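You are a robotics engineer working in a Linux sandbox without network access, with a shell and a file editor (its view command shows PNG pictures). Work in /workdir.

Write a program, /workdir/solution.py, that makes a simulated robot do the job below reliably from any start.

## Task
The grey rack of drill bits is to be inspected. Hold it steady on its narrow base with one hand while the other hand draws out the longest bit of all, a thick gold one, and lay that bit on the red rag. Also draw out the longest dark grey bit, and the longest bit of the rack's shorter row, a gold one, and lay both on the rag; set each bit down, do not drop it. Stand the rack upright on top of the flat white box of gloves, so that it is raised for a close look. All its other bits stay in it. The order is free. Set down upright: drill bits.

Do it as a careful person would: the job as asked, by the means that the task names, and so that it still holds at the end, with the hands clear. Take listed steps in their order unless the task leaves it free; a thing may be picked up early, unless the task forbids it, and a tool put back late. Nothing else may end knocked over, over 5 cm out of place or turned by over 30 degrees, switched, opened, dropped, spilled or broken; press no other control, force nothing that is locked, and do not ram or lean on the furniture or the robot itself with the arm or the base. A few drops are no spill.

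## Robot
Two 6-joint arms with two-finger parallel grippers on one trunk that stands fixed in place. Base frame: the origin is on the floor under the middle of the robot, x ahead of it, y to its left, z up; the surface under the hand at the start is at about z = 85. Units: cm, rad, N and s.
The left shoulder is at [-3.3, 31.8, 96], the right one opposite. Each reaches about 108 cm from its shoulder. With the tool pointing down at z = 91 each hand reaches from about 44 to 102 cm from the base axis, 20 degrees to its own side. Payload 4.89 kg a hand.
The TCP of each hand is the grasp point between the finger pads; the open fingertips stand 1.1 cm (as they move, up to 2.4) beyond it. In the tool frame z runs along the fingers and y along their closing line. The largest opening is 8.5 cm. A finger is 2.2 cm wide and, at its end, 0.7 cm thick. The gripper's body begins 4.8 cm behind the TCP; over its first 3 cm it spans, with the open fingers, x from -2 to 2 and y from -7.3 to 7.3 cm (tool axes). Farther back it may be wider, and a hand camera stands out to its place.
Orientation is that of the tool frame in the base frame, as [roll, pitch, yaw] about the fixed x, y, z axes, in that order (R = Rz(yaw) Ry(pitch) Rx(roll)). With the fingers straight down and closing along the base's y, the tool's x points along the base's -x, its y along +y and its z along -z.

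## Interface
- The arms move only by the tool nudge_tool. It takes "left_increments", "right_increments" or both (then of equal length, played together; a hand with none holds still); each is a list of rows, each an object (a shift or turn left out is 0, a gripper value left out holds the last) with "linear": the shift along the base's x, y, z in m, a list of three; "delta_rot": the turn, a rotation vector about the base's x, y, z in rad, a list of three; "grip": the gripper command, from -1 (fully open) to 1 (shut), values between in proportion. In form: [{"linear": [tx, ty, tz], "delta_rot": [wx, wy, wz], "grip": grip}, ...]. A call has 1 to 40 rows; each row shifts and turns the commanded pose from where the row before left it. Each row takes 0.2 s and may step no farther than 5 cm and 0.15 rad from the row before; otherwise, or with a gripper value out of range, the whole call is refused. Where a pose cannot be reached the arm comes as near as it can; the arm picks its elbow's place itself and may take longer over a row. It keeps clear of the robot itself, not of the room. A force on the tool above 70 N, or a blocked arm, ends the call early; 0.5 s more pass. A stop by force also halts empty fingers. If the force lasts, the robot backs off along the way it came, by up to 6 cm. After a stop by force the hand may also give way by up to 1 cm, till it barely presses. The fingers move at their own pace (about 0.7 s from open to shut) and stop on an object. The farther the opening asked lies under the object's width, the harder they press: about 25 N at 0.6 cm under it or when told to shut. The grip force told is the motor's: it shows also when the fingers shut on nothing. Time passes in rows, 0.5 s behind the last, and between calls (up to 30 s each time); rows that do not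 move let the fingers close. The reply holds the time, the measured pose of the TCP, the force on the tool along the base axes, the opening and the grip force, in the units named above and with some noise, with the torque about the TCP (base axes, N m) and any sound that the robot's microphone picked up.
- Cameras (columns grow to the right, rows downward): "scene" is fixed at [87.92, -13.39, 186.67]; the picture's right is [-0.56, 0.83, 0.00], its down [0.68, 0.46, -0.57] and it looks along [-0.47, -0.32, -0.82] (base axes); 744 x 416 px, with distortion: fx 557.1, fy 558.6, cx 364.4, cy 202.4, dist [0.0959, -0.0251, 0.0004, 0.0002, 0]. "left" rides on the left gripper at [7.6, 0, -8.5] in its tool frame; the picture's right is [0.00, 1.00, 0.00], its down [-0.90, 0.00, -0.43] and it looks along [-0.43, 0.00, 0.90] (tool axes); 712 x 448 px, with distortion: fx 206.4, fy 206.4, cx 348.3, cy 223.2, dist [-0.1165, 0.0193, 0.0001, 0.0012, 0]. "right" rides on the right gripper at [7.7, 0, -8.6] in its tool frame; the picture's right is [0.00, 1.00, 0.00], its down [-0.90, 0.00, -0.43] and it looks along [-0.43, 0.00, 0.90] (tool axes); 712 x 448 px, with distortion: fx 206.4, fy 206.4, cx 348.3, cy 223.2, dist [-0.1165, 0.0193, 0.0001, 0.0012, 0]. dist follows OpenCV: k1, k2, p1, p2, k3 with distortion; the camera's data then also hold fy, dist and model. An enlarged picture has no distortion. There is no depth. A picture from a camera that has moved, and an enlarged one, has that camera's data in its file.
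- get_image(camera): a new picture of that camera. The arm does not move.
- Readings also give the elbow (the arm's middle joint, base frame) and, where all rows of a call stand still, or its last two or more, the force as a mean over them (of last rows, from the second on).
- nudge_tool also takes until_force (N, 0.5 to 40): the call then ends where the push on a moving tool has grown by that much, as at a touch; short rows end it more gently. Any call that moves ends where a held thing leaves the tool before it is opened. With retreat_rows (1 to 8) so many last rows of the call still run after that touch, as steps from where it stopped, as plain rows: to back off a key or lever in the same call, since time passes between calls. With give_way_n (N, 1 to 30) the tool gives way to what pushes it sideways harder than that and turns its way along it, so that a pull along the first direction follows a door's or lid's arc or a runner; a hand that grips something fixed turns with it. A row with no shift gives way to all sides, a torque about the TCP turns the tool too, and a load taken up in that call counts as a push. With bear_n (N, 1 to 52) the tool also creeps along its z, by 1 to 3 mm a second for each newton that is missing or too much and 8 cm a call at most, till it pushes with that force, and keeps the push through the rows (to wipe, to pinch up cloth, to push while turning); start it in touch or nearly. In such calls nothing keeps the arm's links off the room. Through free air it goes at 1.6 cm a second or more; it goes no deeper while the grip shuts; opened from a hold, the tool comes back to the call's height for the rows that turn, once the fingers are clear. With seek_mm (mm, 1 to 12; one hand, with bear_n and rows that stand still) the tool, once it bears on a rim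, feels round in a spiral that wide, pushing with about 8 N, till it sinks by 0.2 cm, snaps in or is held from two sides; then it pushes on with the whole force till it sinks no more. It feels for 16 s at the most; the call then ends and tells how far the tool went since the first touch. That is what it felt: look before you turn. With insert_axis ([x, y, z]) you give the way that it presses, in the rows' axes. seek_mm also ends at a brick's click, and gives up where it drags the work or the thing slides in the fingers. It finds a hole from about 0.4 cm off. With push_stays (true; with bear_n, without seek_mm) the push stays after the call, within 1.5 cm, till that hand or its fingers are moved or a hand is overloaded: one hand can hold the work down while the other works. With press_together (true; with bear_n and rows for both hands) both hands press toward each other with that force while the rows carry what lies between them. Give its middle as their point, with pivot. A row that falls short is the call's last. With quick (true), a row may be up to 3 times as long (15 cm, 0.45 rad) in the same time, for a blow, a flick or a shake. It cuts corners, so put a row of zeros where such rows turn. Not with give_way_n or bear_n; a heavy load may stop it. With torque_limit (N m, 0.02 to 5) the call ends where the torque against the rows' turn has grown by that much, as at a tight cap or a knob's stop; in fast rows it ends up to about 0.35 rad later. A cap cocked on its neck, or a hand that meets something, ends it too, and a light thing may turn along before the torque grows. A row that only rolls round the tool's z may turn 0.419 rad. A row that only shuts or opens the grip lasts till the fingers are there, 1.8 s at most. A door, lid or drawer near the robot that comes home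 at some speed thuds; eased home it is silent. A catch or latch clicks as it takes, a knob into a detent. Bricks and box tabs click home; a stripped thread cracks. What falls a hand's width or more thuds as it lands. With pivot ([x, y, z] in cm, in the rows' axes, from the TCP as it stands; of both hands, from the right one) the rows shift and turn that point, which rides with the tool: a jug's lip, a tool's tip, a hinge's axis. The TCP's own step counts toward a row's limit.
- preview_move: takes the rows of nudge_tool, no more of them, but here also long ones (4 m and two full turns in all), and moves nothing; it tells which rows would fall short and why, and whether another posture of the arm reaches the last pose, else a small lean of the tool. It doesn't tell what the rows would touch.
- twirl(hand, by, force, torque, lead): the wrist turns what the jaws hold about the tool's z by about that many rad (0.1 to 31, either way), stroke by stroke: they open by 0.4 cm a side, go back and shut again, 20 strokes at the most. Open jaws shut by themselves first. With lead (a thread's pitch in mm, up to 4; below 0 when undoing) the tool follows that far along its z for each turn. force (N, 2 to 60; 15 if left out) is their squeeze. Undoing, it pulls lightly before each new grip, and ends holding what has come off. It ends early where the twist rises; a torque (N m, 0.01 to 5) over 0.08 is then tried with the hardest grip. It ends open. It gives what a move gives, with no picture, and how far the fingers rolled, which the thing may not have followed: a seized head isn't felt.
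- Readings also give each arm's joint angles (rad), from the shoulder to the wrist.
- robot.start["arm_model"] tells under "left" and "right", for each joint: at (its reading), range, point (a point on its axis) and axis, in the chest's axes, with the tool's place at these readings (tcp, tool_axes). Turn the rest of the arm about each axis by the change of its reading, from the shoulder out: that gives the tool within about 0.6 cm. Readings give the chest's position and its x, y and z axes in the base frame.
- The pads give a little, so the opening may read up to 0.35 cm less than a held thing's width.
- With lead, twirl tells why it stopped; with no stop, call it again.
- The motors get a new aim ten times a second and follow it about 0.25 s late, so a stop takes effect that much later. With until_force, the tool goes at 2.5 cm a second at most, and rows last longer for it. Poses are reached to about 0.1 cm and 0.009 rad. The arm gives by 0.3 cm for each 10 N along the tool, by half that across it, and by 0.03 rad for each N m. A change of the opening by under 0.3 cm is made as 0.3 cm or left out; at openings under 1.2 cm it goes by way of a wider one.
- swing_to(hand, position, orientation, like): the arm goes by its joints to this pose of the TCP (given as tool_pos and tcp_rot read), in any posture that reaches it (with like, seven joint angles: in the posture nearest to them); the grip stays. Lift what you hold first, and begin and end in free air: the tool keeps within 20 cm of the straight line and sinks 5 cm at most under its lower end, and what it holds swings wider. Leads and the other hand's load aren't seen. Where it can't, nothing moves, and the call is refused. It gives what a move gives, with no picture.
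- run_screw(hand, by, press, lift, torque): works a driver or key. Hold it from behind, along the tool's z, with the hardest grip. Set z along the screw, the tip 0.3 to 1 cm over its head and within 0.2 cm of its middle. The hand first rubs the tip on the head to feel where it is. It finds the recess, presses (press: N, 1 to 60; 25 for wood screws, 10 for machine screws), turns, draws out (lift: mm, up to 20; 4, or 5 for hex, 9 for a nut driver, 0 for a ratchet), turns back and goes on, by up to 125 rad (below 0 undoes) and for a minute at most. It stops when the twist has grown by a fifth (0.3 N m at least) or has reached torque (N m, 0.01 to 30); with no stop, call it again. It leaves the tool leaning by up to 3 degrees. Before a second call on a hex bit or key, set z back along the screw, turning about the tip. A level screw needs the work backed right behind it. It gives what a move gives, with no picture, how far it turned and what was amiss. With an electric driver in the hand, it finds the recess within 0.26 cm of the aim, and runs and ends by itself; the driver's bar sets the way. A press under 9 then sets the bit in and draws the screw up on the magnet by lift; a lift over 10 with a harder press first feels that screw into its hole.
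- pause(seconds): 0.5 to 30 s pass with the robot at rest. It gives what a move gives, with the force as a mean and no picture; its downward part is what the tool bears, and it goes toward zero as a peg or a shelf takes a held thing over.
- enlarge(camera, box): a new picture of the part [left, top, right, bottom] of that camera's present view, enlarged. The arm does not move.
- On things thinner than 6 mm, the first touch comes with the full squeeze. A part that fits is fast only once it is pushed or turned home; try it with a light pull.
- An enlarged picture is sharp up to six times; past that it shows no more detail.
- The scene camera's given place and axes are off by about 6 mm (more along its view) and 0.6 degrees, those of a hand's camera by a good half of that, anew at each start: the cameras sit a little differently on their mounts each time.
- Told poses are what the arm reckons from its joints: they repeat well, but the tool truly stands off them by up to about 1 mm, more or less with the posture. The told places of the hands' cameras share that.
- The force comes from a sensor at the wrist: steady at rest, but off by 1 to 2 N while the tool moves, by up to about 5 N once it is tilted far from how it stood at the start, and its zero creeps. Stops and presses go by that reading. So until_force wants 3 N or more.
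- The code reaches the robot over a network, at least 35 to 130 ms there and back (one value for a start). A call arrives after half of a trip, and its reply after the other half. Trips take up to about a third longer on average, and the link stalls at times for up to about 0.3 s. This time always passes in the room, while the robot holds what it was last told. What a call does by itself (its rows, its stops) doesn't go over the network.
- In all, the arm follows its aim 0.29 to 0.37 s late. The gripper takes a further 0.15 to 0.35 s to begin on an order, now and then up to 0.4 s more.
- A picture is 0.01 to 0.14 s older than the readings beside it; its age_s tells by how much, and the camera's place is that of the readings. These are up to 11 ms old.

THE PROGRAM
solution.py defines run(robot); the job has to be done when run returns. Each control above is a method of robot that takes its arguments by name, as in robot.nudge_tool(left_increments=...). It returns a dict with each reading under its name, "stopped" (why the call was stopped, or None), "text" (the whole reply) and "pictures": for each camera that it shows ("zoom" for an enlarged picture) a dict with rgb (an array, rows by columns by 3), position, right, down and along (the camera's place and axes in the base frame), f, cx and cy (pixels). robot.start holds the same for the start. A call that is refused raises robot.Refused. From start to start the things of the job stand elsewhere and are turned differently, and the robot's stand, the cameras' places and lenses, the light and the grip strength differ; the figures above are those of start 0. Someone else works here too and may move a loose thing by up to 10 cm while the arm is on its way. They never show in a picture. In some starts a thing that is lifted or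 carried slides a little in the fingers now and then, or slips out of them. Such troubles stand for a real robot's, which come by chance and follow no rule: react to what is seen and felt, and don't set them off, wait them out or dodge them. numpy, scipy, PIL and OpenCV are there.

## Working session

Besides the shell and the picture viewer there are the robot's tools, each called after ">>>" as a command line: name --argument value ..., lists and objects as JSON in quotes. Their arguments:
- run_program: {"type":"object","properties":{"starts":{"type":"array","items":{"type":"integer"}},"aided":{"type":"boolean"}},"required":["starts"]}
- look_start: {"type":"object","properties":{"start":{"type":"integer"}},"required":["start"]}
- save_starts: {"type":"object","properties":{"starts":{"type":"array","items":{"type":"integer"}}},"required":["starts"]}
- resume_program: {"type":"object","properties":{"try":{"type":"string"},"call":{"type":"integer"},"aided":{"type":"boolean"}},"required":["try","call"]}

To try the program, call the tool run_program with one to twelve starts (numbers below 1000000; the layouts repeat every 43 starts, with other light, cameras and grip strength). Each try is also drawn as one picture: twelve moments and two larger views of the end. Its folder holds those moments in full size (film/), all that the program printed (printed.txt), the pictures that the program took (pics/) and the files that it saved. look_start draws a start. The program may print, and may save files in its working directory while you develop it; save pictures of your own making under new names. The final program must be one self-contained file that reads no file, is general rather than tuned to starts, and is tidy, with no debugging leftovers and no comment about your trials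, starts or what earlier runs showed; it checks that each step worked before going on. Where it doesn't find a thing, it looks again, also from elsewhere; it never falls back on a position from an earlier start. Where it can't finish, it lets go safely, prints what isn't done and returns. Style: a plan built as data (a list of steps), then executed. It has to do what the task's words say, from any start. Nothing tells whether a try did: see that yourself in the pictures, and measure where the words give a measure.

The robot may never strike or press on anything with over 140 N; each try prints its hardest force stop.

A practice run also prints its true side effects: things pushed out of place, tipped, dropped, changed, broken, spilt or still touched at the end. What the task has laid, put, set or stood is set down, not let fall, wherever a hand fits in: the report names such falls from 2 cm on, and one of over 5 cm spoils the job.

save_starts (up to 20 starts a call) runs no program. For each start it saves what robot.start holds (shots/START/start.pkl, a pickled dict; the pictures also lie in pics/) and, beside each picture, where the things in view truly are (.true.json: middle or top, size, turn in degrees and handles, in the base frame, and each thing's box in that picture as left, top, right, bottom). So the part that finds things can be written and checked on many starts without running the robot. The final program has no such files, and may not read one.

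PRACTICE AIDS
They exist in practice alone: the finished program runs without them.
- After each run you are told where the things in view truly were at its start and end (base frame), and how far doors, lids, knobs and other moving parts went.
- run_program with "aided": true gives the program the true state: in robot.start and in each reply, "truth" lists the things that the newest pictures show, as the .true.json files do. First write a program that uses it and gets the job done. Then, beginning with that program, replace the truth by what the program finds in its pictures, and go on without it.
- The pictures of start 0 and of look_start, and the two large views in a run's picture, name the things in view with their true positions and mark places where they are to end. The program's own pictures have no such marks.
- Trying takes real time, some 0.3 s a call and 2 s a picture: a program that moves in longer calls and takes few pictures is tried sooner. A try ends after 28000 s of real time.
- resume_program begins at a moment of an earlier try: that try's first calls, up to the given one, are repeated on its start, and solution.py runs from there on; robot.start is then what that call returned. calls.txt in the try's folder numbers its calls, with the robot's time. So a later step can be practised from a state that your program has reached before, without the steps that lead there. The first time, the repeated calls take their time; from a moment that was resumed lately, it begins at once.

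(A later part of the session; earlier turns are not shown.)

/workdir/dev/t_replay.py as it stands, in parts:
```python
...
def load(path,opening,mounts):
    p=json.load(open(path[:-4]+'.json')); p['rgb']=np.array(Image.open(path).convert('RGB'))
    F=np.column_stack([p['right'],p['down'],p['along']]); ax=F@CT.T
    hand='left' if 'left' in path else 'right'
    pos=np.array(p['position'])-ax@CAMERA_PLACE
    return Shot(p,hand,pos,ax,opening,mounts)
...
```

>>> run_program --starts '[894,896,897,898,899,902,892,883,874,868,878,880]'

```text
start 894: the program ran to its end; ended at 248 s after 111 calls; force stops 0; side effects: none; picture: runs/024_start894/film.png
truly, at the start (base frame, cm): drill index middle [43.1, -37.1, 93.2], turned -163.0 degrees; 10 mm drill bit middle [47.8, -35.1, 95.7], turned -79.0 degrees; shop rag middle [48.3, -14.2, 85.1], its own corners [[39.4, -6.0, 85.1], [40.0, -22.7, 85.2], [56.7, -22.2, 85.1], [56.1, -5.5, 85.2]], 100% lying open; 9.5 mm drill bit middle [46.4, -35.6, 95.5], turned -42.0 degrees; 6.8 mm drill bit middle [47.3, -33.0, 93.6], turned -163.0 degrees; box of nitrile gloves middle [43.0, -71.0, 88.3], turned 179.0 degrees; 7 mm drill bit middle [37.9, -38.2, 94.4], turned -143.0 degrees; 7.2 mm drill bit middle [39.0, -37.9, 94.5], turned -180.0 degrees; 7.5 mm drill bit middle [40.2, -37.5, 94.6], turned 143.0 degrees; 8 mm drill bit middle [41.4, -37.1, 94.8], turned 106.0 degrees; 8.5 mm drill bit middle [42.6, -36.8, 95.1], turned 69.0 degrees; 8.7 mm drill bit middle [43.8, -36.4, 95.1], turned 32.0 degrees; 9 mm drill bit middle [45.1, -36.0, 95.3], turned -5.0 degrees; 4 mm drill bit middle [36.9, -36.2, 92.4], turned -116.0 degrees; 4.2 mm drill bit middle [37.7, -35.9, 92.5], turned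 -153.0 degrees; 4.5 mm drill bit middle [38.6, -35.7, 92.6], turned 170.0 degrees
truly, at the end (base frame, cm): drill index middle [43.2, -71.0, 99.8], turned -1.0 degrees; 10 mm drill bit middle [48.8, -14.1, 85.6], turned 136.0 degrees; shop rag middle [48.3, -14.2, 85.1], its own corners [[39.4, -6.0, 85.1], [40.0, -22.7, 85.2], [56.7, -22.2, 85.1], [56.1, -5.5, 85.2]], 100% lying open; 9.5 mm drill bit middle [51.1, -16.4, 85.5], turned 137.0 degrees; 6.8 mm drill bit middle [46.5, -11.9, 85.4], turned -43.0 degrees; box of nitrile gloves middle [43.0, -71.0, 88.3], turned 179.0 degrees; 8.5 mm drill bit middle [43.7, -71.4, 101.6], turned -129.0 degrees; 8.7 mm drill bit middle [42.3, -71.4, 101.7], turned -166.0 degrees; 9 mm drill bit middle [41.0, -71.4, 101.8], turned 157.0 degrees; 8 mm drill bit middle [44.9, -71.5, 101.4], turned -92.0 degrees; 7.5 mm drill bit middle [46.2, -71.5, 101.2], turned -55.0 degrees; 7.2 mm drill bit middle [47.4, -71.5, 101.1], turned -18.0 degrees; 7 mm drill bit middle [48.5, -71.5, 101.0], turned 19.0 degrees; 5.8 mm drill bit middle [42.3, -73.6, 99.8], turned 147.0 degrees; 6.4 mm drill bit middle [40.2, -73.6, 100.0], turned 73.0 degrees; 5 mm drill bit middle [45.3, -73.7, 99.4], turned -102.0 degrees
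Done.

start 896: the program ran to its end; ended at 256 s after 111 calls; force stops 0; side effects: none; picture: runs/024_start896/film.png
truly, at the start (base frame, cm): drill index middle [45.6, -44.6, 93.2], turned 130.0 degrees; 10 mm drill bit middle [49.2, -48.2, 95.7], turned -146.0 degrees; shop rag middle [43.3, -14.2, 85.1], its own corners [[34.4, -6.0, 85.1], [35.0, -22.7, 85.2], [51.7, -22.2, 85.1], [51.1, -5.5, 85.2]], 100% lying open; 9.5 mm drill bit middle [48.2, -47.1, 95.5], turned -109.0 degrees; 6.8 mm drill bit middle [51.0, -46.9, 93.6], turned 130.0 degrees; box of nitrile gloves middle [38.2, -86.2, 88.3], turned -106.0 degrees; 9 mm drill bit middle [47.4, -46.0, 95.3], turned -72.0 degrees; 8.7 mm drill bit middle [46.5, -45.0, 95.1], turned -35.0 degrees; 8.5 mm drill bit middle [45.6, -44.0, 95.1], turned 2.0 degrees; 8 mm drill bit middle [44.8, -43.0, 94.8], turned 39.0 degrees; 6.4 mm drill bit middle [49.5, -45.2, 93.5], turned -156.0 degrees; 6 mm drill bit middle [48.8, -44.4, 93.3], turned -119.0 degrees; 7.5 mm drill bit middle [44.0, -42.0, 94.6], turned 76.0 degrees; 5.8 mm drill bit middle [48.2, -43.6, 93.2], turned -82.0 degrees; 7.2 mm drill bit middle [43.3, -41.1, 94.5], turned 113.0 degrees; 5.5 mm drill bit middle [47.5, -42.8, 93.1], turned -45.0 degrees
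truly, at the end (base frame, cm): drill index middle [37.8, -86.2, 99.8], turned -106.0 degrees; 10 mm drill bit middle [43.4, -14.5, 85.6], turned 138.0 degrees; shop rag middle [43.3, -14.2, 85.1], its own corners [[34.4, -6.0, 85.1], [35.0, -22.7, 85.2], [51.7, -22.2, 85.1], [51.1, -5.5, 85.2]], 100% lying open; 9.5 mm drill bit middle [45.6, -16.7, 85.5], turned 136.0 degrees; 6.8 mm drill bit middle [41.1, -12.1, 85.4], turned -43.0 degrees; box of nitrile gloves middle [38.2, -86.2, 88.3], turned -106.0 degrees; 9 mm drill bit middle [38.0, -83.9, 101.9], turned 52.0 degrees; 6.4 mm drill bit middle [36.1, -82.6, 100.1], turned -32.0 degrees; 8.7 mm drill bit middle [37.6, -85.2, 101.7], turned 90.0 degrees; 6 mm drill bit middle [35.8, -83.6, 99.9], turned 6.0 degrees; 8.5 mm drill bit middle [37.3, -86.5, 101.7], turned 126.0 degrees; 5.8 mm drill bit middle [35.5, -84.6, 99.8], turned 42.0 degrees; 5.5 mm drill bit middle [35.2, -85.6, 99.7], turned 79.0 degrees; 8 mm drill bit middle [36.9, -87.7, 101.4], turned 163.0 degrees; cover screw middle [58.7, -56.3, 85.4], turned 3.0 degrees; 5.2 mm drill bit middle [34.9, -86.5, 99.5], turned 116.0 degrees
truly, parts that move: lamp knob turns from 0 (shut) to 90 (open) degrees: 90 at the start, 90 to 90 on the way, 90 at the end; tester button slides from 0 (shut) to 3 (open) mm: -0 at the start, -0 to -0 on the way, -0 at the end
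Done.

start 897: the program ran to its end; ended at 255 s after 111 calls; force stops 0; side effects: none; picture: runs/024_start897/film.png
truly, at the start (base frame, cm): drill index middle [43.1, -59.3, 93.2], turned 28.0 degrees; 10 mm drill bit middle [38.9, -62.0, 95.7], turned 112.0 degrees; shop rag middle [43.3, -19.2, 85.1], its own corners [[34.4, -11.0, 85.1], [35.0, -27.7, 85.2], [51.7, -27.2, 85.1], [51.1, -10.5, 85.2]], 100% lying open; 9.5 mm drill bit middle [40.2, -61.4, 95.5], turned 149.0 degrees; 6.8 mm drill bit middle [39.8, -64.1, 93.6], turned 28.0 degrees; box of nitrile gloves middle [39.0, -91.0, 88.3], turned -40.0 degrees; corroded battery plug middle [65.7, -10.0, 88.7], turned 63.0 degrees; 9 mm drill bit middle [41.4, -60.7, 95.3], turned -174.0 degrees; 6.4 mm drill bit middle [41.7, -63.0, 93.5], turned 102.0 degrees; corroded charge port middle [70.2, -8.9, 88.7], turned -110.0 degrees; 8.7 mm drill bit middle [42.6, -60.1, 95.1], turned -137.0 degrees; 6 mm drill bit middle [42.7, -62.5, 93.3], turned 139.0 degrees
truly, at the end (base frame, cm): drill index middle [38.8, -91.4, 99.8], turned -40.0 degrees; 10 mm drill bit middle [43.2, -19.9, 85.6], turned 136.0 degrees; shop rag middle [43.3, -19.2, 85.1], its own corners [[34.4, -11.0, 85.1], [35.0, -27.7, 85.2], [51.7, -27.2, 85.1], [51.1, -10.5, 85.2]], 100% lying open; 9.5 mm drill bit middle [45.5, -22.1, 85.5], turned 137.0 degrees; 6.8 mm drill bit middle [40.9, -17.6, 85.4], turned -43.0 degrees; box of nitrile gloves middle [39.0, -91.0, 88.3], turned -40.0 degrees; insulating tape middle [62.0, 38.0, 85.9], turned -90.0 degrees; cover screw middle [58.7, -61.3, 85.4], turned 3.0 degrees; cover screw middle [59.9, -61.2, 85.4], turned 3.0 degrees; cover screw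 middle [61.1, -61.2, 85.4], turned 3.0 degrees; 9 mm drill bit middle [36.8, -90.3, 101.9], turned 118.0 degrees; cover screw middle [62.3, -61.1, 85.4], turned 3.0 degrees; 8.7 mm drill bit middle [37.8, -91.2, 101.7], turned 155.0 degrees; spares tray middle [64.0, -58.5, 85.7], turned -87.0 degrees; new battery lead middle [64.8, -56.8, 85.4]; 8.5 mm drill bit middle [38.8, -92.0, 101.7], turned -168.0 degrees
truly, parts that move: lamp knob turns from 0 (shut) to 90 (open) degrees: 90 at the start, 90 to 90 on the way, 90 at the end; receiver switch slides from 0 (shut) to 10 (open) mm: 0 at the start, 0 to 0 on the way, 0 at the end; tester button slides from 0 (shut) to 3 (open) mm: -0 at the start, -0 to -0 on the way, -0 at the end
Done.

start 898: the program ran to its end; ended at 253 s after 112 calls; force stops 0; side effects: none; picture: runs/024_start898/film.png
truly, at the start (base frame, cm): drill index middle [38.0, -45.0, 93.2], turned -73.0 degrees; 10 mm drill bit middle [36.1, -40.4, 95.7], turned 11.0 degrees; shop rag middle [43.3, -19.2, 85.1], its own corners [[34.4, -11.0, 85.1], [35.0, -27.7, 85.2], [51.7, -27.2, 85.1], [51.1, -10.5, 85.2]], 100% lying open; 9.5 mm drill bit middle [36.5, -41.7, 95.5], turned 48.0 degrees; 6.8 mm drill bit middle [33.9, -40.8, 93.6], turned -73.0 degrees; box of nitrile gloves middle [39.9, -73.9, 88.3], turned -156.0 degrees; 8.7 mm drill bit middle [37.3, -44.4, 95.1], turned 122.0 degrees; 8.5 mm drill bit middle [37.6, -45.6, 95.1], turned 159.0 degrees; 9 mm drill bit middle [36.9, -43.1, 95.3], turned 85.0 degrees; 8 mm drill bit middle [38.0, -46.8, 94.8], turned -164.0 degrees; 7.5 mm drill bit middle [38.4, -48.0, 94.6], turned -127.0 degrees; 7.2 mm drill bit middle [38.7, -49.2, 94.5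], turned -90.0 degrees; 7 mm drill bit middle [39.0, -50.3, 94.4], turned -53.0 degrees; 6.4 mm drill bit middle [34.5, -43.0, 93.5], turned 1.0 degrees; 5.8 mm drill bit middle [35.2, -45.0, 93.2], turned 75.0 degrees; 6 mm drill bit middle [34.9, -44.0, 93.3], turned 38.0 degrees
truly, at the end (base frame, cm): drill index middle [40.1, -73.9, 99.8], turned -156.0 degrees; 10 mm drill bit middle [42.9, -19.1, 85.6], turned 137.0 degrees; shop rag middle [43.3, -19.2, 85.1], its own corners [[34.4, -11.0, 85.1], [35.0, -27.7, 85.2], [51.7, -27.2, 85.1], [51.1, -10.5, 85.2]], 100% lying open; 9.5 mm drill bit middle [45.3, -21.2, 85.5], turned 137.0 degrees; 6.8 mm drill bit middle [40.6, -16.9, 85.4], turned -44.0 degrees; box of nitrile gloves middle [39.9, -73.9, 88.3], turned -156.0 degrees; 9 mm drill bit middle [42.0, -72.6, 101.9], turned 2.0 degrees; 6.4 mm drill bit middle [41.8, -70.2, 100.1], turned -82.0 degrees; 8.7 mm drill bit middle [40.7, -73.1, 101.7], turned 39.0 degrees; 6 mm drill bit middle [40.8, -70.7, 99.9], turned -45.0 degrees; 5.8 mm drill bit middle [39.9, -71.1, 99.8], turned -8.0 degrees; 8.5 mm drill bit middle [39.5, -73.6, 101.7], turned 76.0 degrees; 5.5 mm drill bit middle [38.9, -71.5, 99.7], turned 29.0 degrees; 8 mm drill bit middle [38.4, -74.2, 101.4], turned 113.0 degrees; 5.2 mm drill bit middle [38.0, -71.9, 99.5], turned 66.0 degrees; 5 mm drill bit middle [37.2, -72.3, 99.4], turned 103.0 degrees
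Done.

start 899: the program ran to its end; ended at 269 s after 111 calls; force stops 0; side effects: none; picture: runs/024_start899/film.png
truly, at the start (base frame, cm): drill index middle [48.2, -33.9, 93.2], turned 100.0 degrees; 10 mm drill bit middle [49.6, -38.8, 95.7], turned -176.0 degrees; shop rag middle [48.3, -14.2, 85.1], its own corners [[39.4, -6.0, 85.1], [40.0, -22.7, 85.2], [56.7, -22.2, 85.1], [56.1, -5.5, 85.2]], 100% lying open; 9.5 mm drill bit middle [49.3, -37.4, 95.5], turned -139.0 degrees; 6.8 mm drill bit middle [51.8, -38.6, 93.6], turned 100.0 degrees; box of nitrile gloves middle [42.7, -80.6, 88.3], turned 152.0 degrees; 9 mm drill bit middle [49.1, -36.0, 95.3], turned -102.0 degrees; 8.7 mm drill bit middle [48.9, -34.7, 95.1], turned -65.0 degrees; 8.5 mm drill bit middle [48.6, -33.4, 95.1], turned -28.0 degrees; 7 mm drill bit middle [47.7, -28.6, 94.4], turned 120.0 degrees; 8 mm drill bit middle [48.4, -32.1, 94.8], turned 9.0 degrees; 7.5 mm drill bit middle [48.2, -30.9, 94.6], turned 46.0 degrees; 7.2 mm drill bit middle [47.9, -29.8, 94.5], turned 83.0 degrees; 4 mm drill bit middle [49.8, -27.9, 92.4], turned 147.0 degrees; 6.4 mm drill bit middle [51.4, -36.4, 93.5], turned 174.0 degrees; 4.2 mm drill bit middle [50.0, -28.7, 92.5], turned 110.0 degrees
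truly, at the end (base frame, cm): drill index middle [42.6, -80.6, 99.8], turned -28.0 degrees; 10 mm drill bit middle [48.3, -14.3, 85.6], turned 137.0 degrees; shop rag middle [48.3, -14.2, 85.1], its own corners [[39.4, -6.0, 85.1], [40.0, -22.7, 85.2], [56.7, -22.2, 85.1], [56.1, -5.5, 85.2]], 100% lying open; 9.5 mm drill bit middle [50.7, -16.3, 85.5], turned 136.0 degrees; 6.8 mm drill bit middle [46.1, -12.0, 85.4], turned -43.0 degrees; box of nitrile gloves middle [42.7, -80.6, 88.3], turned 152.0 degrees; 9 mm drill bit middle [40.5, -80.0, 101.8], turned 130.0 degrees; 8.7 mm drill bit middle [41.7, -80.6, 101.7], turned 167.0 degrees; 8.5 mm drill bit middle [42.8, -81.2, 101.6], turned -156.0 degrees; 8 mm drill bit middle [44.0, -81.8, 101.4], turned -119.0 degrees; 7.5 mm drill bit middle [45.0, -82.4, 101.2], turned -82.0 degrees; 7.2 mm drill bit middle [46.1, -82.9, 101.1], turned -45.0 degrees; 6.4 mm drill bit middle [38.7, -81.6, 100.0], turned 46.0 degrees; 6 mm drill bit middle [39.7, -82.1, 99.8], turned 83.0 degrees; 7 mm drill bit middle [47.1, -83.5, 101.0], turned -8.0 degrees; 5.5 mm drill bit middle [41.5, -83.0, 99.6], turned 157.0 degrees
truly, parts that move: receiver switch slides from 0 (shut) to 10 (open) mm: 0 at the start, 0 to 0 on the way, 0 at the end; tester button slides from 0 (shut) to 3 (open) mm: -0 at the start, -0 to -0 on the way, -0 at the end; servo arm turns from -50 (shut) to 50 (open) degrees: -0 at the start, -0 to -0 on the way, -0 at the end
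Done.

start 902: the program ran to its end; ended at 242 s after 111 calls; force stops 0; side effects: none; picture: runs/024_start902/film.png
truly, at the start (base frame, cm): drill index middle [55.1, -31.7, 93.2], turned 36.0 degrees; 10 mm drill bit middle [51.3, -35.0, 95.7], turned 120.0 degrees; shop rag middle [48.3, -14.2, 85.1], its own corners [[39.4, -6.0, 85.1], [40.0, -22.7, 85.2], [56.7, -22.2, 85.1], [56.1, -5.5, 85.2]], 100% lying open; 9.5 mm drill bit middle [52.5, -34.2, 95.5], turned 157.0 degrees; 6.8 mm drill bit middle [52.5, -36.9, 93.6], turned 36.0 degrees; box of nitrile gloves middle [43.3, -59.7, 88.3], turned -26.0 degrees; 9 mm drill bit middle [53.6, -33.4, 95.3], turned -166.0 degrees; 6.4 mm drill bit middle [54.3, -35.6, 93.5], turned 110.0 degrees; 8.7 mm drill bit middle [54.7, -32.6, 95.1], turned -129.0 degrees; 6 mm drill bit middle [55.1, -35.0, 93.3], turned 147.0 degrees; 5.8 mm drill bit middle [56.0, -34.3, 93.2], turned -176.0 degrees; 8.5 mm drill bit middle [55.7, -31.8, 95.1], turned -92.0 degrees; 5.5 mm drill bit middle [56.8, -33.8, 93.1], turned -139.0 degrees; 8 mm drill bit middle [56.8, -31.0, 94.8], turned -55.0 degrees; 5.2 mm drill bit middle [57.6, -33.2, 92.9], turned -102.0 degrees; 7.5 mm drill bit middle [57.8, -30.3, 94.6], turned -18.0 degrees
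truly, at the end (base frame, cm): drill index middle [43.2, -59.9, 99.8], turned -26.0 degrees; 10 mm drill bit middle [48.1, -14.5, 85.6], turned 138.0 degrees; shop rag middle [48.3, -14.2, 85.1], its own corners [[39.4, -6.0, 85.1], [40.0, -22.7, 85.2], [56.7, -22.2, 85.1], [56.1, -5.5, 85.2]], 100% lying open; 9.5 mm drill bit middle [50.3, -16.7, 85.5], turned 137.0 degrees; 6.8 mm drill bit middle [45.7, -12.2, 85.4], turned -43.0 degrees; box of nitrile gloves middle [43.3, -59.7, 88.3], turned -26.0 degrees; 9 mm drill bit middle [41.0, -59.4, 101.9], turned 132.0 degrees; 8.7 mm drill bit middle [42.3, -59.9, 101.7], turned 169.0 degrees; 8.5 mm drill bit middle [43.5, -60.5, 101.7], turned -154.0 degrees; 8 mm drill bit middle [44.6, -61.1, 101.4], turned -117.0 degrees; 7.5 mm drill bit middle [45.7, -61.6, 101.2], turned -80.0 degrees; 7.2 mm drill bit middle [46.8, -62.1, 101.1], turned -42.0 degrees; 7 mm drill bit middle [47.9, -62.6, 101.0], turned -6.0 degrees; 6.4 mm drill bit middle [39.4, -61.0, 100.1], turned 48.0 degrees; 6 mm drill bit middle [40.4, -61.5, 99.9], turned 85.0 degrees; 5.8 mm drill bit middle [41.3, -61.9, 99.8], turned 122.0 degrees
Done.

start 892: the program ran to its end; ended at 249 s after 111 calls; force stops 0; side effects: none; picture: runs/024_start892/film.png
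truly, at the start (base frame, cm): drill index middle [41.2, -43.4, 93.2], turned -44.0 degrees; 10 mm drill bit middle [37.2, -40.3, 95.7], turned 40.0 degrees; shop rag middle [48.3, -14.2, 85.1], its own corners [[39.4, -6.0, 85.1], [40.0, -22.7, 85.2], [56.7, -22.2, 85.1], [56.1, -5.5, 85.2]], 100% lying open; 9.5 mm drill bit middle [38.3, -41.2, 95.5], turned 77.0 degrees; 6.8 mm drill bit middle [35.6, -41.7, 93.6], turned -44.0 degrees; box of nitrile gloves middle [48.0, -81.1, 88.3], turned -154.0 degrees; 9 mm drill bit middle [39.3, -42.2, 95.3], turned 114.0 degrees; 8.7 mm drill bit middle [40.3, -43.1, 95.1], turned 151.0 degrees; 8.5 mm drill bit middle [41.2, -44.0, 95.1], turned -172.0 degrees; 8 mm drill bit middle [42.1, -44.9, 94.8], turned -135.0 degrees; 6.4 mm drill bit middle [37.2, -43.3, 93.5], turned 30.0 degrees; 7.5 mm drill bit middle [43.0, -45.8, 94.6], turned -98.0 degrees; 7.2 mm drill bit middle [43.9, -46.6, 94.5], turned -61.0 degrees; 7 mm drill bit middle [44.7, -47.4, 94.4], turned -24.0 degrees; corroded battery plug middle [70.7, -5.0, 88.7], turned 63.0 degrees; corroded charge port middle [75.2, -3.9, 88.7], turned -110.0 degrees
truly, at the end (base frame, cm): drill index middle [48.2, -81.3, 99.8], turned 27.0 degrees; 10 mm drill bit middle [48.6, -14.7, 85.6], turned 138.0 degrees; shop rag middle [48.3, -14.2, 85.1], its own corners [[39.4, -6.0, 85.1], [40.0, -22.7, 85.2], [56.7, -22.2, 85.1], [56.1, -5.5, 85.2]], 100% lying open; 9.5 mm drill bit middle [51.0, -16.8, 85.5], turned 138.0 degrees; 6.8 mm drill bit middle [46.3, -12.3, 85.4], turned -43.0 degrees; box of nitrile gloves middle [48.0, -81.1, 88.3], turned -154.0 degrees; 7 mm drill bit middle [53.2, -79.3, 101.0], turned 47.0 degrees; 7.2 mm drill bit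 middle [52.1, -79.8, 101.1], turned 10.0 degrees; 7.5 mm drill bit middle [51.0, -80.4, 101.2], turned -27.0 degrees; 8 mm drill bit middle [49.9, -80.9, 101.4], turned -64.0 degrees; 8.5 mm drill bit middle [48.8, -81.5, 101.6], turned -101.0 degrees; 8.7 mm drill bit middle [47.6, -82.1, 101.7], turned -138.0 degrees; 9 mm drill bit middle [46.4, -82.7, 101.8], turned -175.0 degrees; 6 mm drill bit middle [47.7, -84.5, 99.8], turned 138.0 degrees; cover screw middle [63.7, -56.3, 85.4], turned 3.0 degrees; cover screw middle [64.9, -56.2, 85.4], turned 3.0 degrees
truly, parts that move: tester button slides from 0 (shut) to 3 (open) mm: -0 at the start, -0 to -0 on the way, -0 at the end; servo arm turns from -50 (shut) to 50 (open) degrees: -0 at the start, -0 to -0 on the way, -0 at the end; receiver switch slides from 0 (shut) to 10 (open) mm: 0 at the start, 0 to 0 on the way, 0 at the end
Done.

start 883: the program ran to its end; ended at 207 s after 92 calls; force stops 0; side effects: none; picture: runs/024_start883/film.png
truly, at the start (base frame, cm): drill index middle [49.3, -55.8, 93.2], turned -80.0 degrees; 10 mm drill bit middle [47.9, -50.9, 95.7], turned 4.0 degrees; shop rag middle [48.3, -24.2, 85.1], its own corners [[39.4, -16.0, 85.1], [40.0, -32.7, 85.2], [56.7, -32.2, 85.1], [56.1, -15.5, 85.2]], 100% lying open; 9.5 mm drill bit middle [48.2, -52.3, 95.5], turned 41.0 degrees; 6.8 mm drill bit middle [45.7, -51.1, 93.6], turned -80.0 degrees; box of nitrile gloves middle [41.3, -93.5, 88.3], turned -81.0 degrees; 9 mm drill bit middle [48.4, -53.7, 95.3], turned 78.0 degrees; 6.4 mm drill bit middle [46.1, -53.3, 93.5], turned -6.0 degrees; 8.7 mm drill bit middle [48.6, -55.0, 95.1], turned 115.0 degrees; 6 mm drill bit middle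 [46.3, -54.4, 93.3], turned 31.0 degrees; 8.5 mm drill bit middle [48.9, -56.3, 95.1], turned 152.0 degrees; 5.8 mm drill bit middle [46.5, -55.4, 93.2], turned 68.0 degrees; 5.5 mm drill bit middle [46.6, -56.4, 93.1], turned 105.0 degrees; 8 mm drill bit middle [49.1, -57.6, 94.8], turned -171.0 degrees; 5.2 mm drill bit middle [46.8, -57.3, 92.9], turned 142.0 degrees; 7.5 mm drill bit middle [49.3, -58.8, 94.6], turned -134.0 degrees
truly, at the end (base frame, cm): drill index middle [41.2, -93.5, 99.8], turned -82.0 degrees; 10 mm drill bit middle [48.0, -24.6, 85.6], turned 136.0 degrees; shop rag middle [48.3, -24.2, 85.1], its own corners [[39.4, -16.0, 85.1], [40.0, -32.7, 85.2], [56.7, -32.2, 85.1], [56.1, -15.5, 85.2]], 100% lying open; 9.5 mm drill bit middle [50.4, -26.7, 85.5], turned 135.0 degrees; 6.8 mm drill bit middle [45.9, -22.4, 85.4], turned -43.0 degrees; box of nitrile gloves middle [41.3, -93.5, 88.3], turned -81.0 degrees; 9 mm drill bit middle [40.5, -91.4, 101.9], turned 76.0 degrees; 6.4 mm drill bit middle [38.2, -90.9, 100.1], turned -8.0 degrees; insulating tape middle [67.0, 33.0, 85.9], turned -90.0 degrees; 8.7 mm drill bit middle [40.6, -92.7, 101.7], turned 113.0 degrees; cover screw middle [63.7, -66.3, 85.4], turned 3.0 degrees; 6 mm drill bit middle [38.3, -92.0, 99.9], turned 29.0 degrees; cover screw middle [64.9, -66.2, 85.4], turned 3.0 degrees
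truly, parts that move: receiver switch slides from 0 (shut) to 10 (open) mm: 0 at the start, 0 to 0 on the way, 0 at the end
Done.

start 874: the program ran to its end; ended at 127 s after 36 calls; force stops 0; side effects: none; picture: runs/024_start874/film.png
truly, at the start (base frame, cm): drill index middle [45.7, -39.9, 93.2], turned 103.0 degrees; 10 mm drill bit middle [47.3, -44.8, 95.7], turned -173.0 degrees; shop rag middle [48.3, -19.2, 85.1], its own corners [[39.4, -11.0, 85.1], [40.0, -27.7, 85.2], [56.7, -27.2, 85.1], [56.1, -10.5, 85.2]], 100% lying open; 9.5 mm drill bit middle [47.0, -43.4, 95.5], turned -136.0 degrees; 6.8 mm drill bit middle [49.5, -44.4, 93.6], turned 103.0 degrees; box of nitrile gloves middle [49.2, -63.9, 88.3], turned 90.0 degrees; 9 mm drill bit middle [46.7, -42.0, 95.3], turned -99.0 degrees; 6.4 mm drill bit middle [49.0, -42.3, 93.5], turned 177.0 degrees; 8.7 mm drill bit middle [46.4, -40.7, 95.1], turned -62.0 degrees; 6 mm drill bit middle [48.8, -41.2, 93.3], turned -146.0 degrees; 8.5 mm drill bit middle [46.1, -39.4, 95.1], turned -25.0 degrees; 5.8 mm drill bit middle [48.5, -40.2, 93.2], turned -109.0 degrees; 8 mm drill bit middle [45.8, -38.2, 94.8], turned 12.0 degrees; 5.5 mm drill bit middle [48.3, -39.2, 93.1], turned -72.0 degrees; 5.2 mm drill bit middle [48.1, -38.3, 92.9], turned -35.0 degrees; 7.5 mm drill bit middle [45.5, -37.0, 94.6], turned 49.0 degrees
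truly, at the end (base frame, cm): drill index middle [45.7, -39.9, 93.2], turned 103.0 degrees; 10 mm drill bit middle [47.3, -44.8, 95.7], turned -173.0 degrees; shop rag middle [48.3, -19.2, 85.1], its own corners [[39.4, -11.0, 85.1], [40.0, -27.7, 85.2], [56.7, -27.2, 85.1], [56.1, -10.5, 85.2]], 100% lying open; 9.5 mm drill bit middle [47.0, -43.4, 95.5], turned -136.0 degrees; 6.8 mm drill bit middle [49.5, -44.4, 93.6], turned 103.0 degrees; box of nitrile gloves middle [49.2, -63.9, 88.3], turned 90.0 degrees; 9 mm drill bit middle [46.7, -42.0, 95.3], turned -99.0 degrees; 8.7 mm drill bit middle [46.4, -40.7, 95.1], turned -62.0 degrees; 8.5 mm drill bit middle [46.1, -39.4, 95.1], turned -25.0 degrees; 6.4 mm drill bit middle [49.0, -42.3, 93.5], turned 177.0 degrees; 8 mm drill bit middle [45.8, -38.2, 94.8], turned 12.0 degrees; 6 mm drill bit middle [48.8, -41.2, 93.3], turned -146.0 degrees; 5.8 mm drill bit middle [48.5, -40.2, 93.2], turned -109.0 degrees; 7.5 mm drill bit middle [45.5, -37.0, 94.6], turned 49.0 degrees; 5.5 mm drill bit middle [48.3, -39.2, 93.1], turned -72.0 degrees; 7.2 mm drill bit middle [45.3, -35.8, 94.5], turned 86.0 degrees
Trouble with 'bring the rack within reach of both hands': there is no room to work on the rack
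Trouble with 'bring the rack within reach of both hands': there is no room to work on the rack
Trouble with 'bring the rack within reach of both hands': the right hand met something on its way in
Trouble with 'bring the rack within reach of both hands': there is no room to work on the rack
Trouble with 'bring the rack within reach of both hands': there is no room to work on the rack
Not done: bring the rack within reach of both hands; hold the rack by its base; lay the longest bit on the rag; lay the longest dark grey bit on the rag; lay the longest bit of the short row on the rag; stand the rack on the glove box; see that the bits still lie on the rag

start 868: the program ran to its end; ended at 258 s after 112 calls; force stops 0; side effects: none; picture: runs/024_start868/film.png
truly, at the start (base frame, cm): drill index middle [53.2, -44.7, 93.2], turned -24.0 degrees; 10 mm drill bit middle [48.4, -43.1, 95.7], turned 60.0 degrees; shop rag middle [43.3, -19.2, 85.1], its own corners [[34.4, -11.0, 85.1], [35.0, -27.7, 85.2], [51.7, -27.2, 85.1], [51.1, -10.5, 85.2]], 100% lying open; 9.5 mm drill bit middle [49.7, -43.6, 95.5], turned 97.0 degrees; 6.8 mm drill bit middle [47.3, -45.0, 93.6], turned -24.0 degrees; box of nitrile gloves middle [38.9, -63.4, 88.3], turned 33.0 degrees; 9 mm drill bit middle [50.9, -44.2, 95.3], turned 134.0 degrees; 8.7 mm drill bit middle [52.2, -44.7, 95.1], turned 171.0 degrees; 8.5 mm drill bit middle [53.4, -45.3, 95.1], turned -152.0 degrees; 8 mm drill bit middle [54.6, -45.8, 94.8], turned -115.0 degrees; 7.5 mm drill bit middle [55.7, -46.3, 94.6], turned -78.0 degrees; 6.4 mm drill bit middle [49.3, -45.9, 93.5], turned 50.0 degrees; 6 mm drill bit middle [50.3, -46.3, 93.3], turned 87.0 degrees; 7.2 mm drill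 bit middle [56.8, -46.7, 94.5], turned -41.0 degrees; 5.8 mm drill bit middle [51.3, -46.7, 93.2], turned 124.0 degrees; 5.5 mm drill bit middle [52.2, -47.2, 93.1], turned 161.0 degrees
truly, at the end (base frame, cm): drill index middle [38.9, -63.3, 99.8], turned -147.0 degrees; 10 mm drill bit middle [43.2, -19.1, 85.6], turned 137.0 degrees; shop rag middle [43.3, -19.2, 85.1], its own corners [[34.4, -11.0, 85.1], [35.0, -27.7, 85.2], [51.7, -27.2, 85.1], [51.1, -10.5, 85.2]], 100% lying open; 9.5 mm drill bit middle [45.6, -21.4, 85.5], turned 136.0 degrees; 6.8 mm drill bit middle [40.8, -16.9, 85.4], turned -44.0 degrees; box of nitrile gloves middle [38.9, -63.4, 88.3], turned 33.0 degrees; 9 mm drill bit middle [40.5, -61.7, 101.8], turned 11.0 degrees; 8.7 mm drill bit middle [39.3, -62.5, 101.7], turned 48.0 degrees; 8.5 mm drill bit middle [38.2, -63.2, 101.6], turned 85.0 degrees; 6.4 mm drill bit middle [39.9, -59.5, 100.0], turned -73.0 degrees; 6 mm drill bit middle [39.0, -60.0, 99.8], turned -36.0 degrees; 8 mm drill bit middle [37.1, -63.9, 101.4], turned 122.0 degrees; 5.8 mm drill bit middle [38.1, -60.6, 99.7], turned 1.0 degrees; 7.5 mm drill bit middle [36.1, -64.5, 101.2], turned 159.0 degrees; 5.5 mm drill bit middle [37.3, -61.1, 99.6], turned 38.0 degrees; 5.2 mm drill bit middle [36.5, -61.7, 99.5], turned 75.0 degrees
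Done.

start 878: the program ran to its end; ended at 258 s after 111 calls; force stops 0; side effects: none; picture: runs/024_start878/film.png
truly, at the start (base frame, cm): drill index middle [57.6, -41.8, 93.2], turned -83.0 degrees; 10 mm drill bit middle [56.5, -36.8, 95.7], turned 1.0 degrees; shop rag middle [48.3, -19.2, 85.1], its own corners [[39.4, -11.0, 85.1], [40.0, -27.7, 85.2], [56.7, -27.2, 85.1], [56.1, -10.5, 85.2]], 100% lying open; 9.5 mm drill bit middle [56.6, -38.3, 95.5], turned 38.0 degrees; 6.8 mm drill bit middle [54.3, -37.0, 93.6], turned -83.0 degrees; box of nitrile gloves middle [43.2, -80.8, 88.3], turned 54.0 degrees; 7 mm drill bit middle [57.8, -47.1, 94.4], turned -63.0 degrees; 4 mm drill bit middle [55.7, -47.8, 92.4], turned -36.0 degrees; 4.2 mm drill bit middle [55.5, -46.9, 92.5], turned -73.0 degrees; 7.2 mm drill bit middle [57.6, -46.0, 94.5], turned -100.0 degrees; 4.5 mm drill bit middle [55.4, -46.0, 92.6], turned -110.0 degrees; 7.5 mm drill bit middle [57.5, -44.8, 94.6], turned -137.0 degrees; 4.8 mm drill bit middle [55.3, -45.1, 92.8], turned -147.0 degrees; 5 mm drill bit middle [55.2, -44.2, 92.8], turned 176.0 degrees; 8 mm drill bit middle [57.3, -43.6, 94.8], turned -174.0 degrees; 5.2 mm drill bit middle [55.1, -43.2, 92.9], turned 139.0 degrees
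truly, at the end (base frame, cm): drill index middle [43.1, -80.7, 99.8], turned -126.0 degrees; 10 mm drill bit middle [48.6, -19.5, 85.6], turned 138.0 degrees; shop rag middle [48.3, -19.2, 85.1], its own corners [[39.4, -11.0, 85.1], [40.0, -27.7, 85.2], [56.7, -27.2, 85.1], [56.1, -10.5, 85.2]], 100% lying open; 9.5 mm drill bit middle [50.8, -21.6, 85.5], turned 137.0 degrees; 6.8 mm drill bit middle [46.1, -17.1, 85.4], turned -43.0 degrees; box of nitrile gloves middle [43.2, -80.8, 88.3], turned 54.0 degrees; 9 mm drill bit middle [44.0, -78.6, 101.8], turned 32.0 degrees; 6.4 mm drill bit middle [42.7, -76.7, 100.0], turned -52.0 degrees; 6 mm drill bit middle [42.0, -77.6, 99.8], turned -15.0 degrees; 8.7 mm drill bit middle [43.2, -79.7, 101.7], turned 69.0 degrees; 5.8 mm drill bit middle [41.4, -78.4, 99.8], turned 22.0 degrees; 8.5 mm drill bit middle [42.4, -80.8, 101.6], turned 106.0 degrees; 5.5 mm drill bit middle [40.8, -79.2, 99.6], turned 59.0 degrees; 8 mm drill bit middle [41.6, -81.8, 101.4], turned 143.0 degrees; 5.2 mm drill bit middle [40.2, -80.0, 99.5], turned 96.0 degrees; 5 mm drill bit middle [39.7, -80.8, 99.4], turned 133.0 degrees
truly, parts that move: receiver switch slides from 0 (shut) to 10 (open) mm: 0 at the start, 0 to 0 on the way, 0 at the end
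Done.

start 880: the program ran to its end; ended at 239 s after 111 calls; force stops 0; side effects: none; picture: runs/024_start880/film.png
truly, at the start (base frame, cm): drill index middle [53.7, -34.7, 93.2], turned -68.0 degrees; 10 mm drill bit middle [51.3, -30.2, 95.7], turned 16.0 degrees; shop rag middle [48.3, -14.2, 85.1], its own corners [[39.4, -6.0, 85.1], [40.0, -22.7, 85.2], [56.7, -22.2, 85.1], [56.1, -5.5, 85.2]], 100% lying open; 9.5 mm drill bit middle [51.9, -31.6, 95.5], turned 53.0 degrees; 6.8 mm drill bit middle [49.2, -30.9, 93.6], turned -68.0 degrees; box of nitrile gloves middle [48.5, -70.0, 88.3], turned 103.0 degrees; 7 mm drill bit middle [55.2, -39.9, 94.4], turned -48.0 degrees; 7.2 mm drill bit middle [54.8, -38.8, 94.5], turned -85.0 degrees; 4 mm drill bit middle [53.3, -41.0, 92.4], turned -21.0 degrees; 7.5 mm drill bit middle [54.3, -37.7, 94.6], turned -122.0 degrees; 4.2 mm drill bit middle [53.0, -40.2, 92.5], turned -58.0 degrees; 8 mm drill bit middle [53.9, -36.5, 94.8], turned -159.0 degrees; 4.5 mm drill bit middle [52.6, -39.4, 92.6], turned -95.0 degrees; 4.8 mm drill bit middle [52.3, -38.5, 92.8], turned -132.0 degrees; 8.5 mm drill bit middle [53.4, -35.3, 95.1], turned 164.0 degrees; 5 mm drill bit middle [51.9, -37.7, 92.8], turned -169.0 degrees
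truly, at the end (base frame, cm): drill index middle [48.5, -70.0, 99.8], turned -77.0 degrees; 10 mm drill bit middle [48.4, -14.2, 85.6], turned 138.0 degrees; shop rag middle [48.3, -14.2, 85.1], its own corners [[39.4, -6.0, 85.1], [40.0, -22.7, 85.2], [56.7, -22.2, 85.1], [56.1, -5.5, 85.2]], 100% lying open; 9.5 mm drill bit middle [50.6, -16.2, 85.5], turned 137.0 degrees; 6.8 mm drill bit middle [46.1, -11.7, 85.4], turned -43.0 degrees; box of nitrile gloves middle [48.5, -70.0, 88.3], turned 103.0 degrees; 9 mm drill bit middle [47.5, -67.9, 101.8], turned 81.0 degrees; 8.7 mm drill bit middle [47.8, -69.2, 101.7], turned 118.0 degrees; 6.4 mm drill bit middle [45.2, -67.7, 100.0], turned -3.0 degrees; 8.5 mm drill bit middle [48.1, -70.5, 101.6], turned 155.0 degrees; 6 mm drill bit middle [45.4, -68.7, 99.8], turned 35.0 degrees; 8 mm drill bit middle [48.4, -71.8, 101.4], turned -168.0 degrees; 5.8 mm drill bit middle [45.7, -69.7, 99.7], turned 71.0 degrees; 5.5 mm drill bit middle [45.9, -70.7, 99.6], turned 108.0 degrees; 7.5 mm drill bit middle [48.7, -73.0, 101.2], turned -131.0 degrees; 5.2 mm drill bit middle [46.1, -71.7, 99.5], turned 145.0 degrees
Done.
```

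```bash
cd /workdir/runs/024_start874 && cat calls.txt | tr '\n' ';'; echo; ls pics | grep -v json | tr '\n' ' '; echo; head -c 1500 ../016_start14/log.txt; python3 - <<'E'
from PIL import Image
import glob,json,os
fs=[f for f in sorted(glob.glob('pics/*.png')) if not os.path.basename(f).startswith('000')]
for f in fs: print(f, json.load(open(f[:-4]+'.json'))['position'])
E
```

```text
1 2.1 s nudge_tool;2 3.8 s nudge_tool;3 3.9 s get_image;4 4.0 s get_image;5 24.4 s pause;6 25.5 s nudge_tool;7 26.6 s nudge_tool;8 26.6 s get_image;9 26.7 s get_image;10 43.9 s pause;11 45.0 s nudge_tool;12 46.1 s nudge_tool;13 46.1 s get_image;14 46.2 s get_image;15 63.5 s nudge_tool;16 63.5 s get_image;17 66.1 s nudge_tool;18 69.4 s nudge_tool;19 69.5 s get_image;20 72.1 s nudge_tool;21 74.2 s nudge_tool;22 75.3 s pause;23 76.2 s nudge_tool;24 78.6 s nudge_tool;25 79.7 s nudge_tool;26 83.4 s nudge_tool;27 83.4 s get_image;28 83.5 s get_image;29 101.2 s pause;30 102.3 s nudge_tool;31 103.4 s nudge_tool;32 103.4 s get_image;33 103.5 s get_image;34 121.2 s pause;35 124.7 s nudge_tool;36 126.6 s nudge_tool;
000_left.png 000_right.png 000_scene.png 003_left.png 004_right.png 009_left.png 010_right.png 015_left.png 016_right.png 019_right.png 023_right.png 033_left.png 034_right.png 039_left.png 040_right.png 
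1.7   l survey 5 [ 52.79  -4.99 120.69 179.94  84.33] F [-0.4, -0.4, -0.2] T [0.03, -0.05, 0.01] 8.51 
3.7   r survey 6 [ 52.82 -54.99 120.7  180.03  84.39] F [-0.6, 0.0, 0.2] T [0.0, -0.06, 0.01] 8.51 
3.7 pic 0 left survey
3.7     true drill index [45.7, -39.9, 93.2] 103.0 tilt 0 [85.0, 101.5]
3.7     true shop rag [48.3, -19.2, 85.1] 0 tilt 0 0
3.7     true box of nitrile gloves [49.2, -63.9, 88.3] 90.0 tilt 0 [85.0, 91.6]
3.7 pic 1 right survey
3.7   search rag [ 47.86 -19.59   0.72] 0.73 cpu 1.9
3.7   search glove box [ 48.79 -64.16  90.41] 0.95 cpu 0.8
3.7   search rack [ 45.39 -40.05 102.44] 0.74 cpu 3.2
17.6   r inspect_rack/bring_rack 24 [ 47.93 -37.71 110.86  42.38 119.39] F [1.1, -0.5, -0.3] T [0.05, 0.14, -0.05] 8.51 
17.6 pic 2 right inspect_rack
17.6   CONF inspect_rack [-0.37  0.1  -0.31] sup [0.67 0.76 0.52] mount [-0.35  0.34 -0.36 -0.13  0.13  0.7 ]
20.4   r lift_rack/bring_rack 1 [ 47.94 -37.72 110.86  42.38 119.39] F [0.8, -0.6, -0.3] T [0.06, 0.11, -0.04] 2.71 
23.7   r lift_rack/bring_rack 13 [ 42.55 -41.46 107.25 102.67  90.  ] F [0.1, 0.0, 0.5] T [0.02, 0.01, 0.01] 2.71 
23.7 pic 3 right lift_rack
23.7   CONF lift_rack [ 0.14  0.07 -0.38] sup [0.7  0.74 0.64 0.78] mount [-0.18  0.25 -0.05  0.04  0.01  0.8 ]
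26.1   r lift_rack/bring_rack 2 [ 42.42 -40.95 105.66 102.62  89.89] F [-0.1, -0.1, 0.3] T [0.02, -0.02, 0.01] 2.71 
29.8   r reach/lift_rack 15 [ 42.45 -40.96 100.83 102.62  89.89] F [0.1, -0.1, 0.3] T [0.02, 0.01, 0.01] 2.71 
30.9   force right [ pics/003_left.png [45.92, -4.87, 130.08]
pics/004_right.png [45.87, -54.97, 129.98]
pics/009_left.png [45.93, -4.96, 130.01]
pics/010_right.png [45.88, -55.02, 129.99]
pics/015_left.png [46.02, -4.83, 130.08]
pics/016_right.png [45.99, -55.07, 129.97]
pics/019_right.png [55.56, -29.76, 114.58]
pics/023_right.png [40.28, -33.37, 115.85]
pics/033_left.png [45.93, -4.87, 130.01]
pics/034_right.png [45.95, -55.07, 130.03]
pics/039_left.png [45.95, -4.95, 130.1]
pics/040_right.png [45.95, -55.04, 130.05]
```

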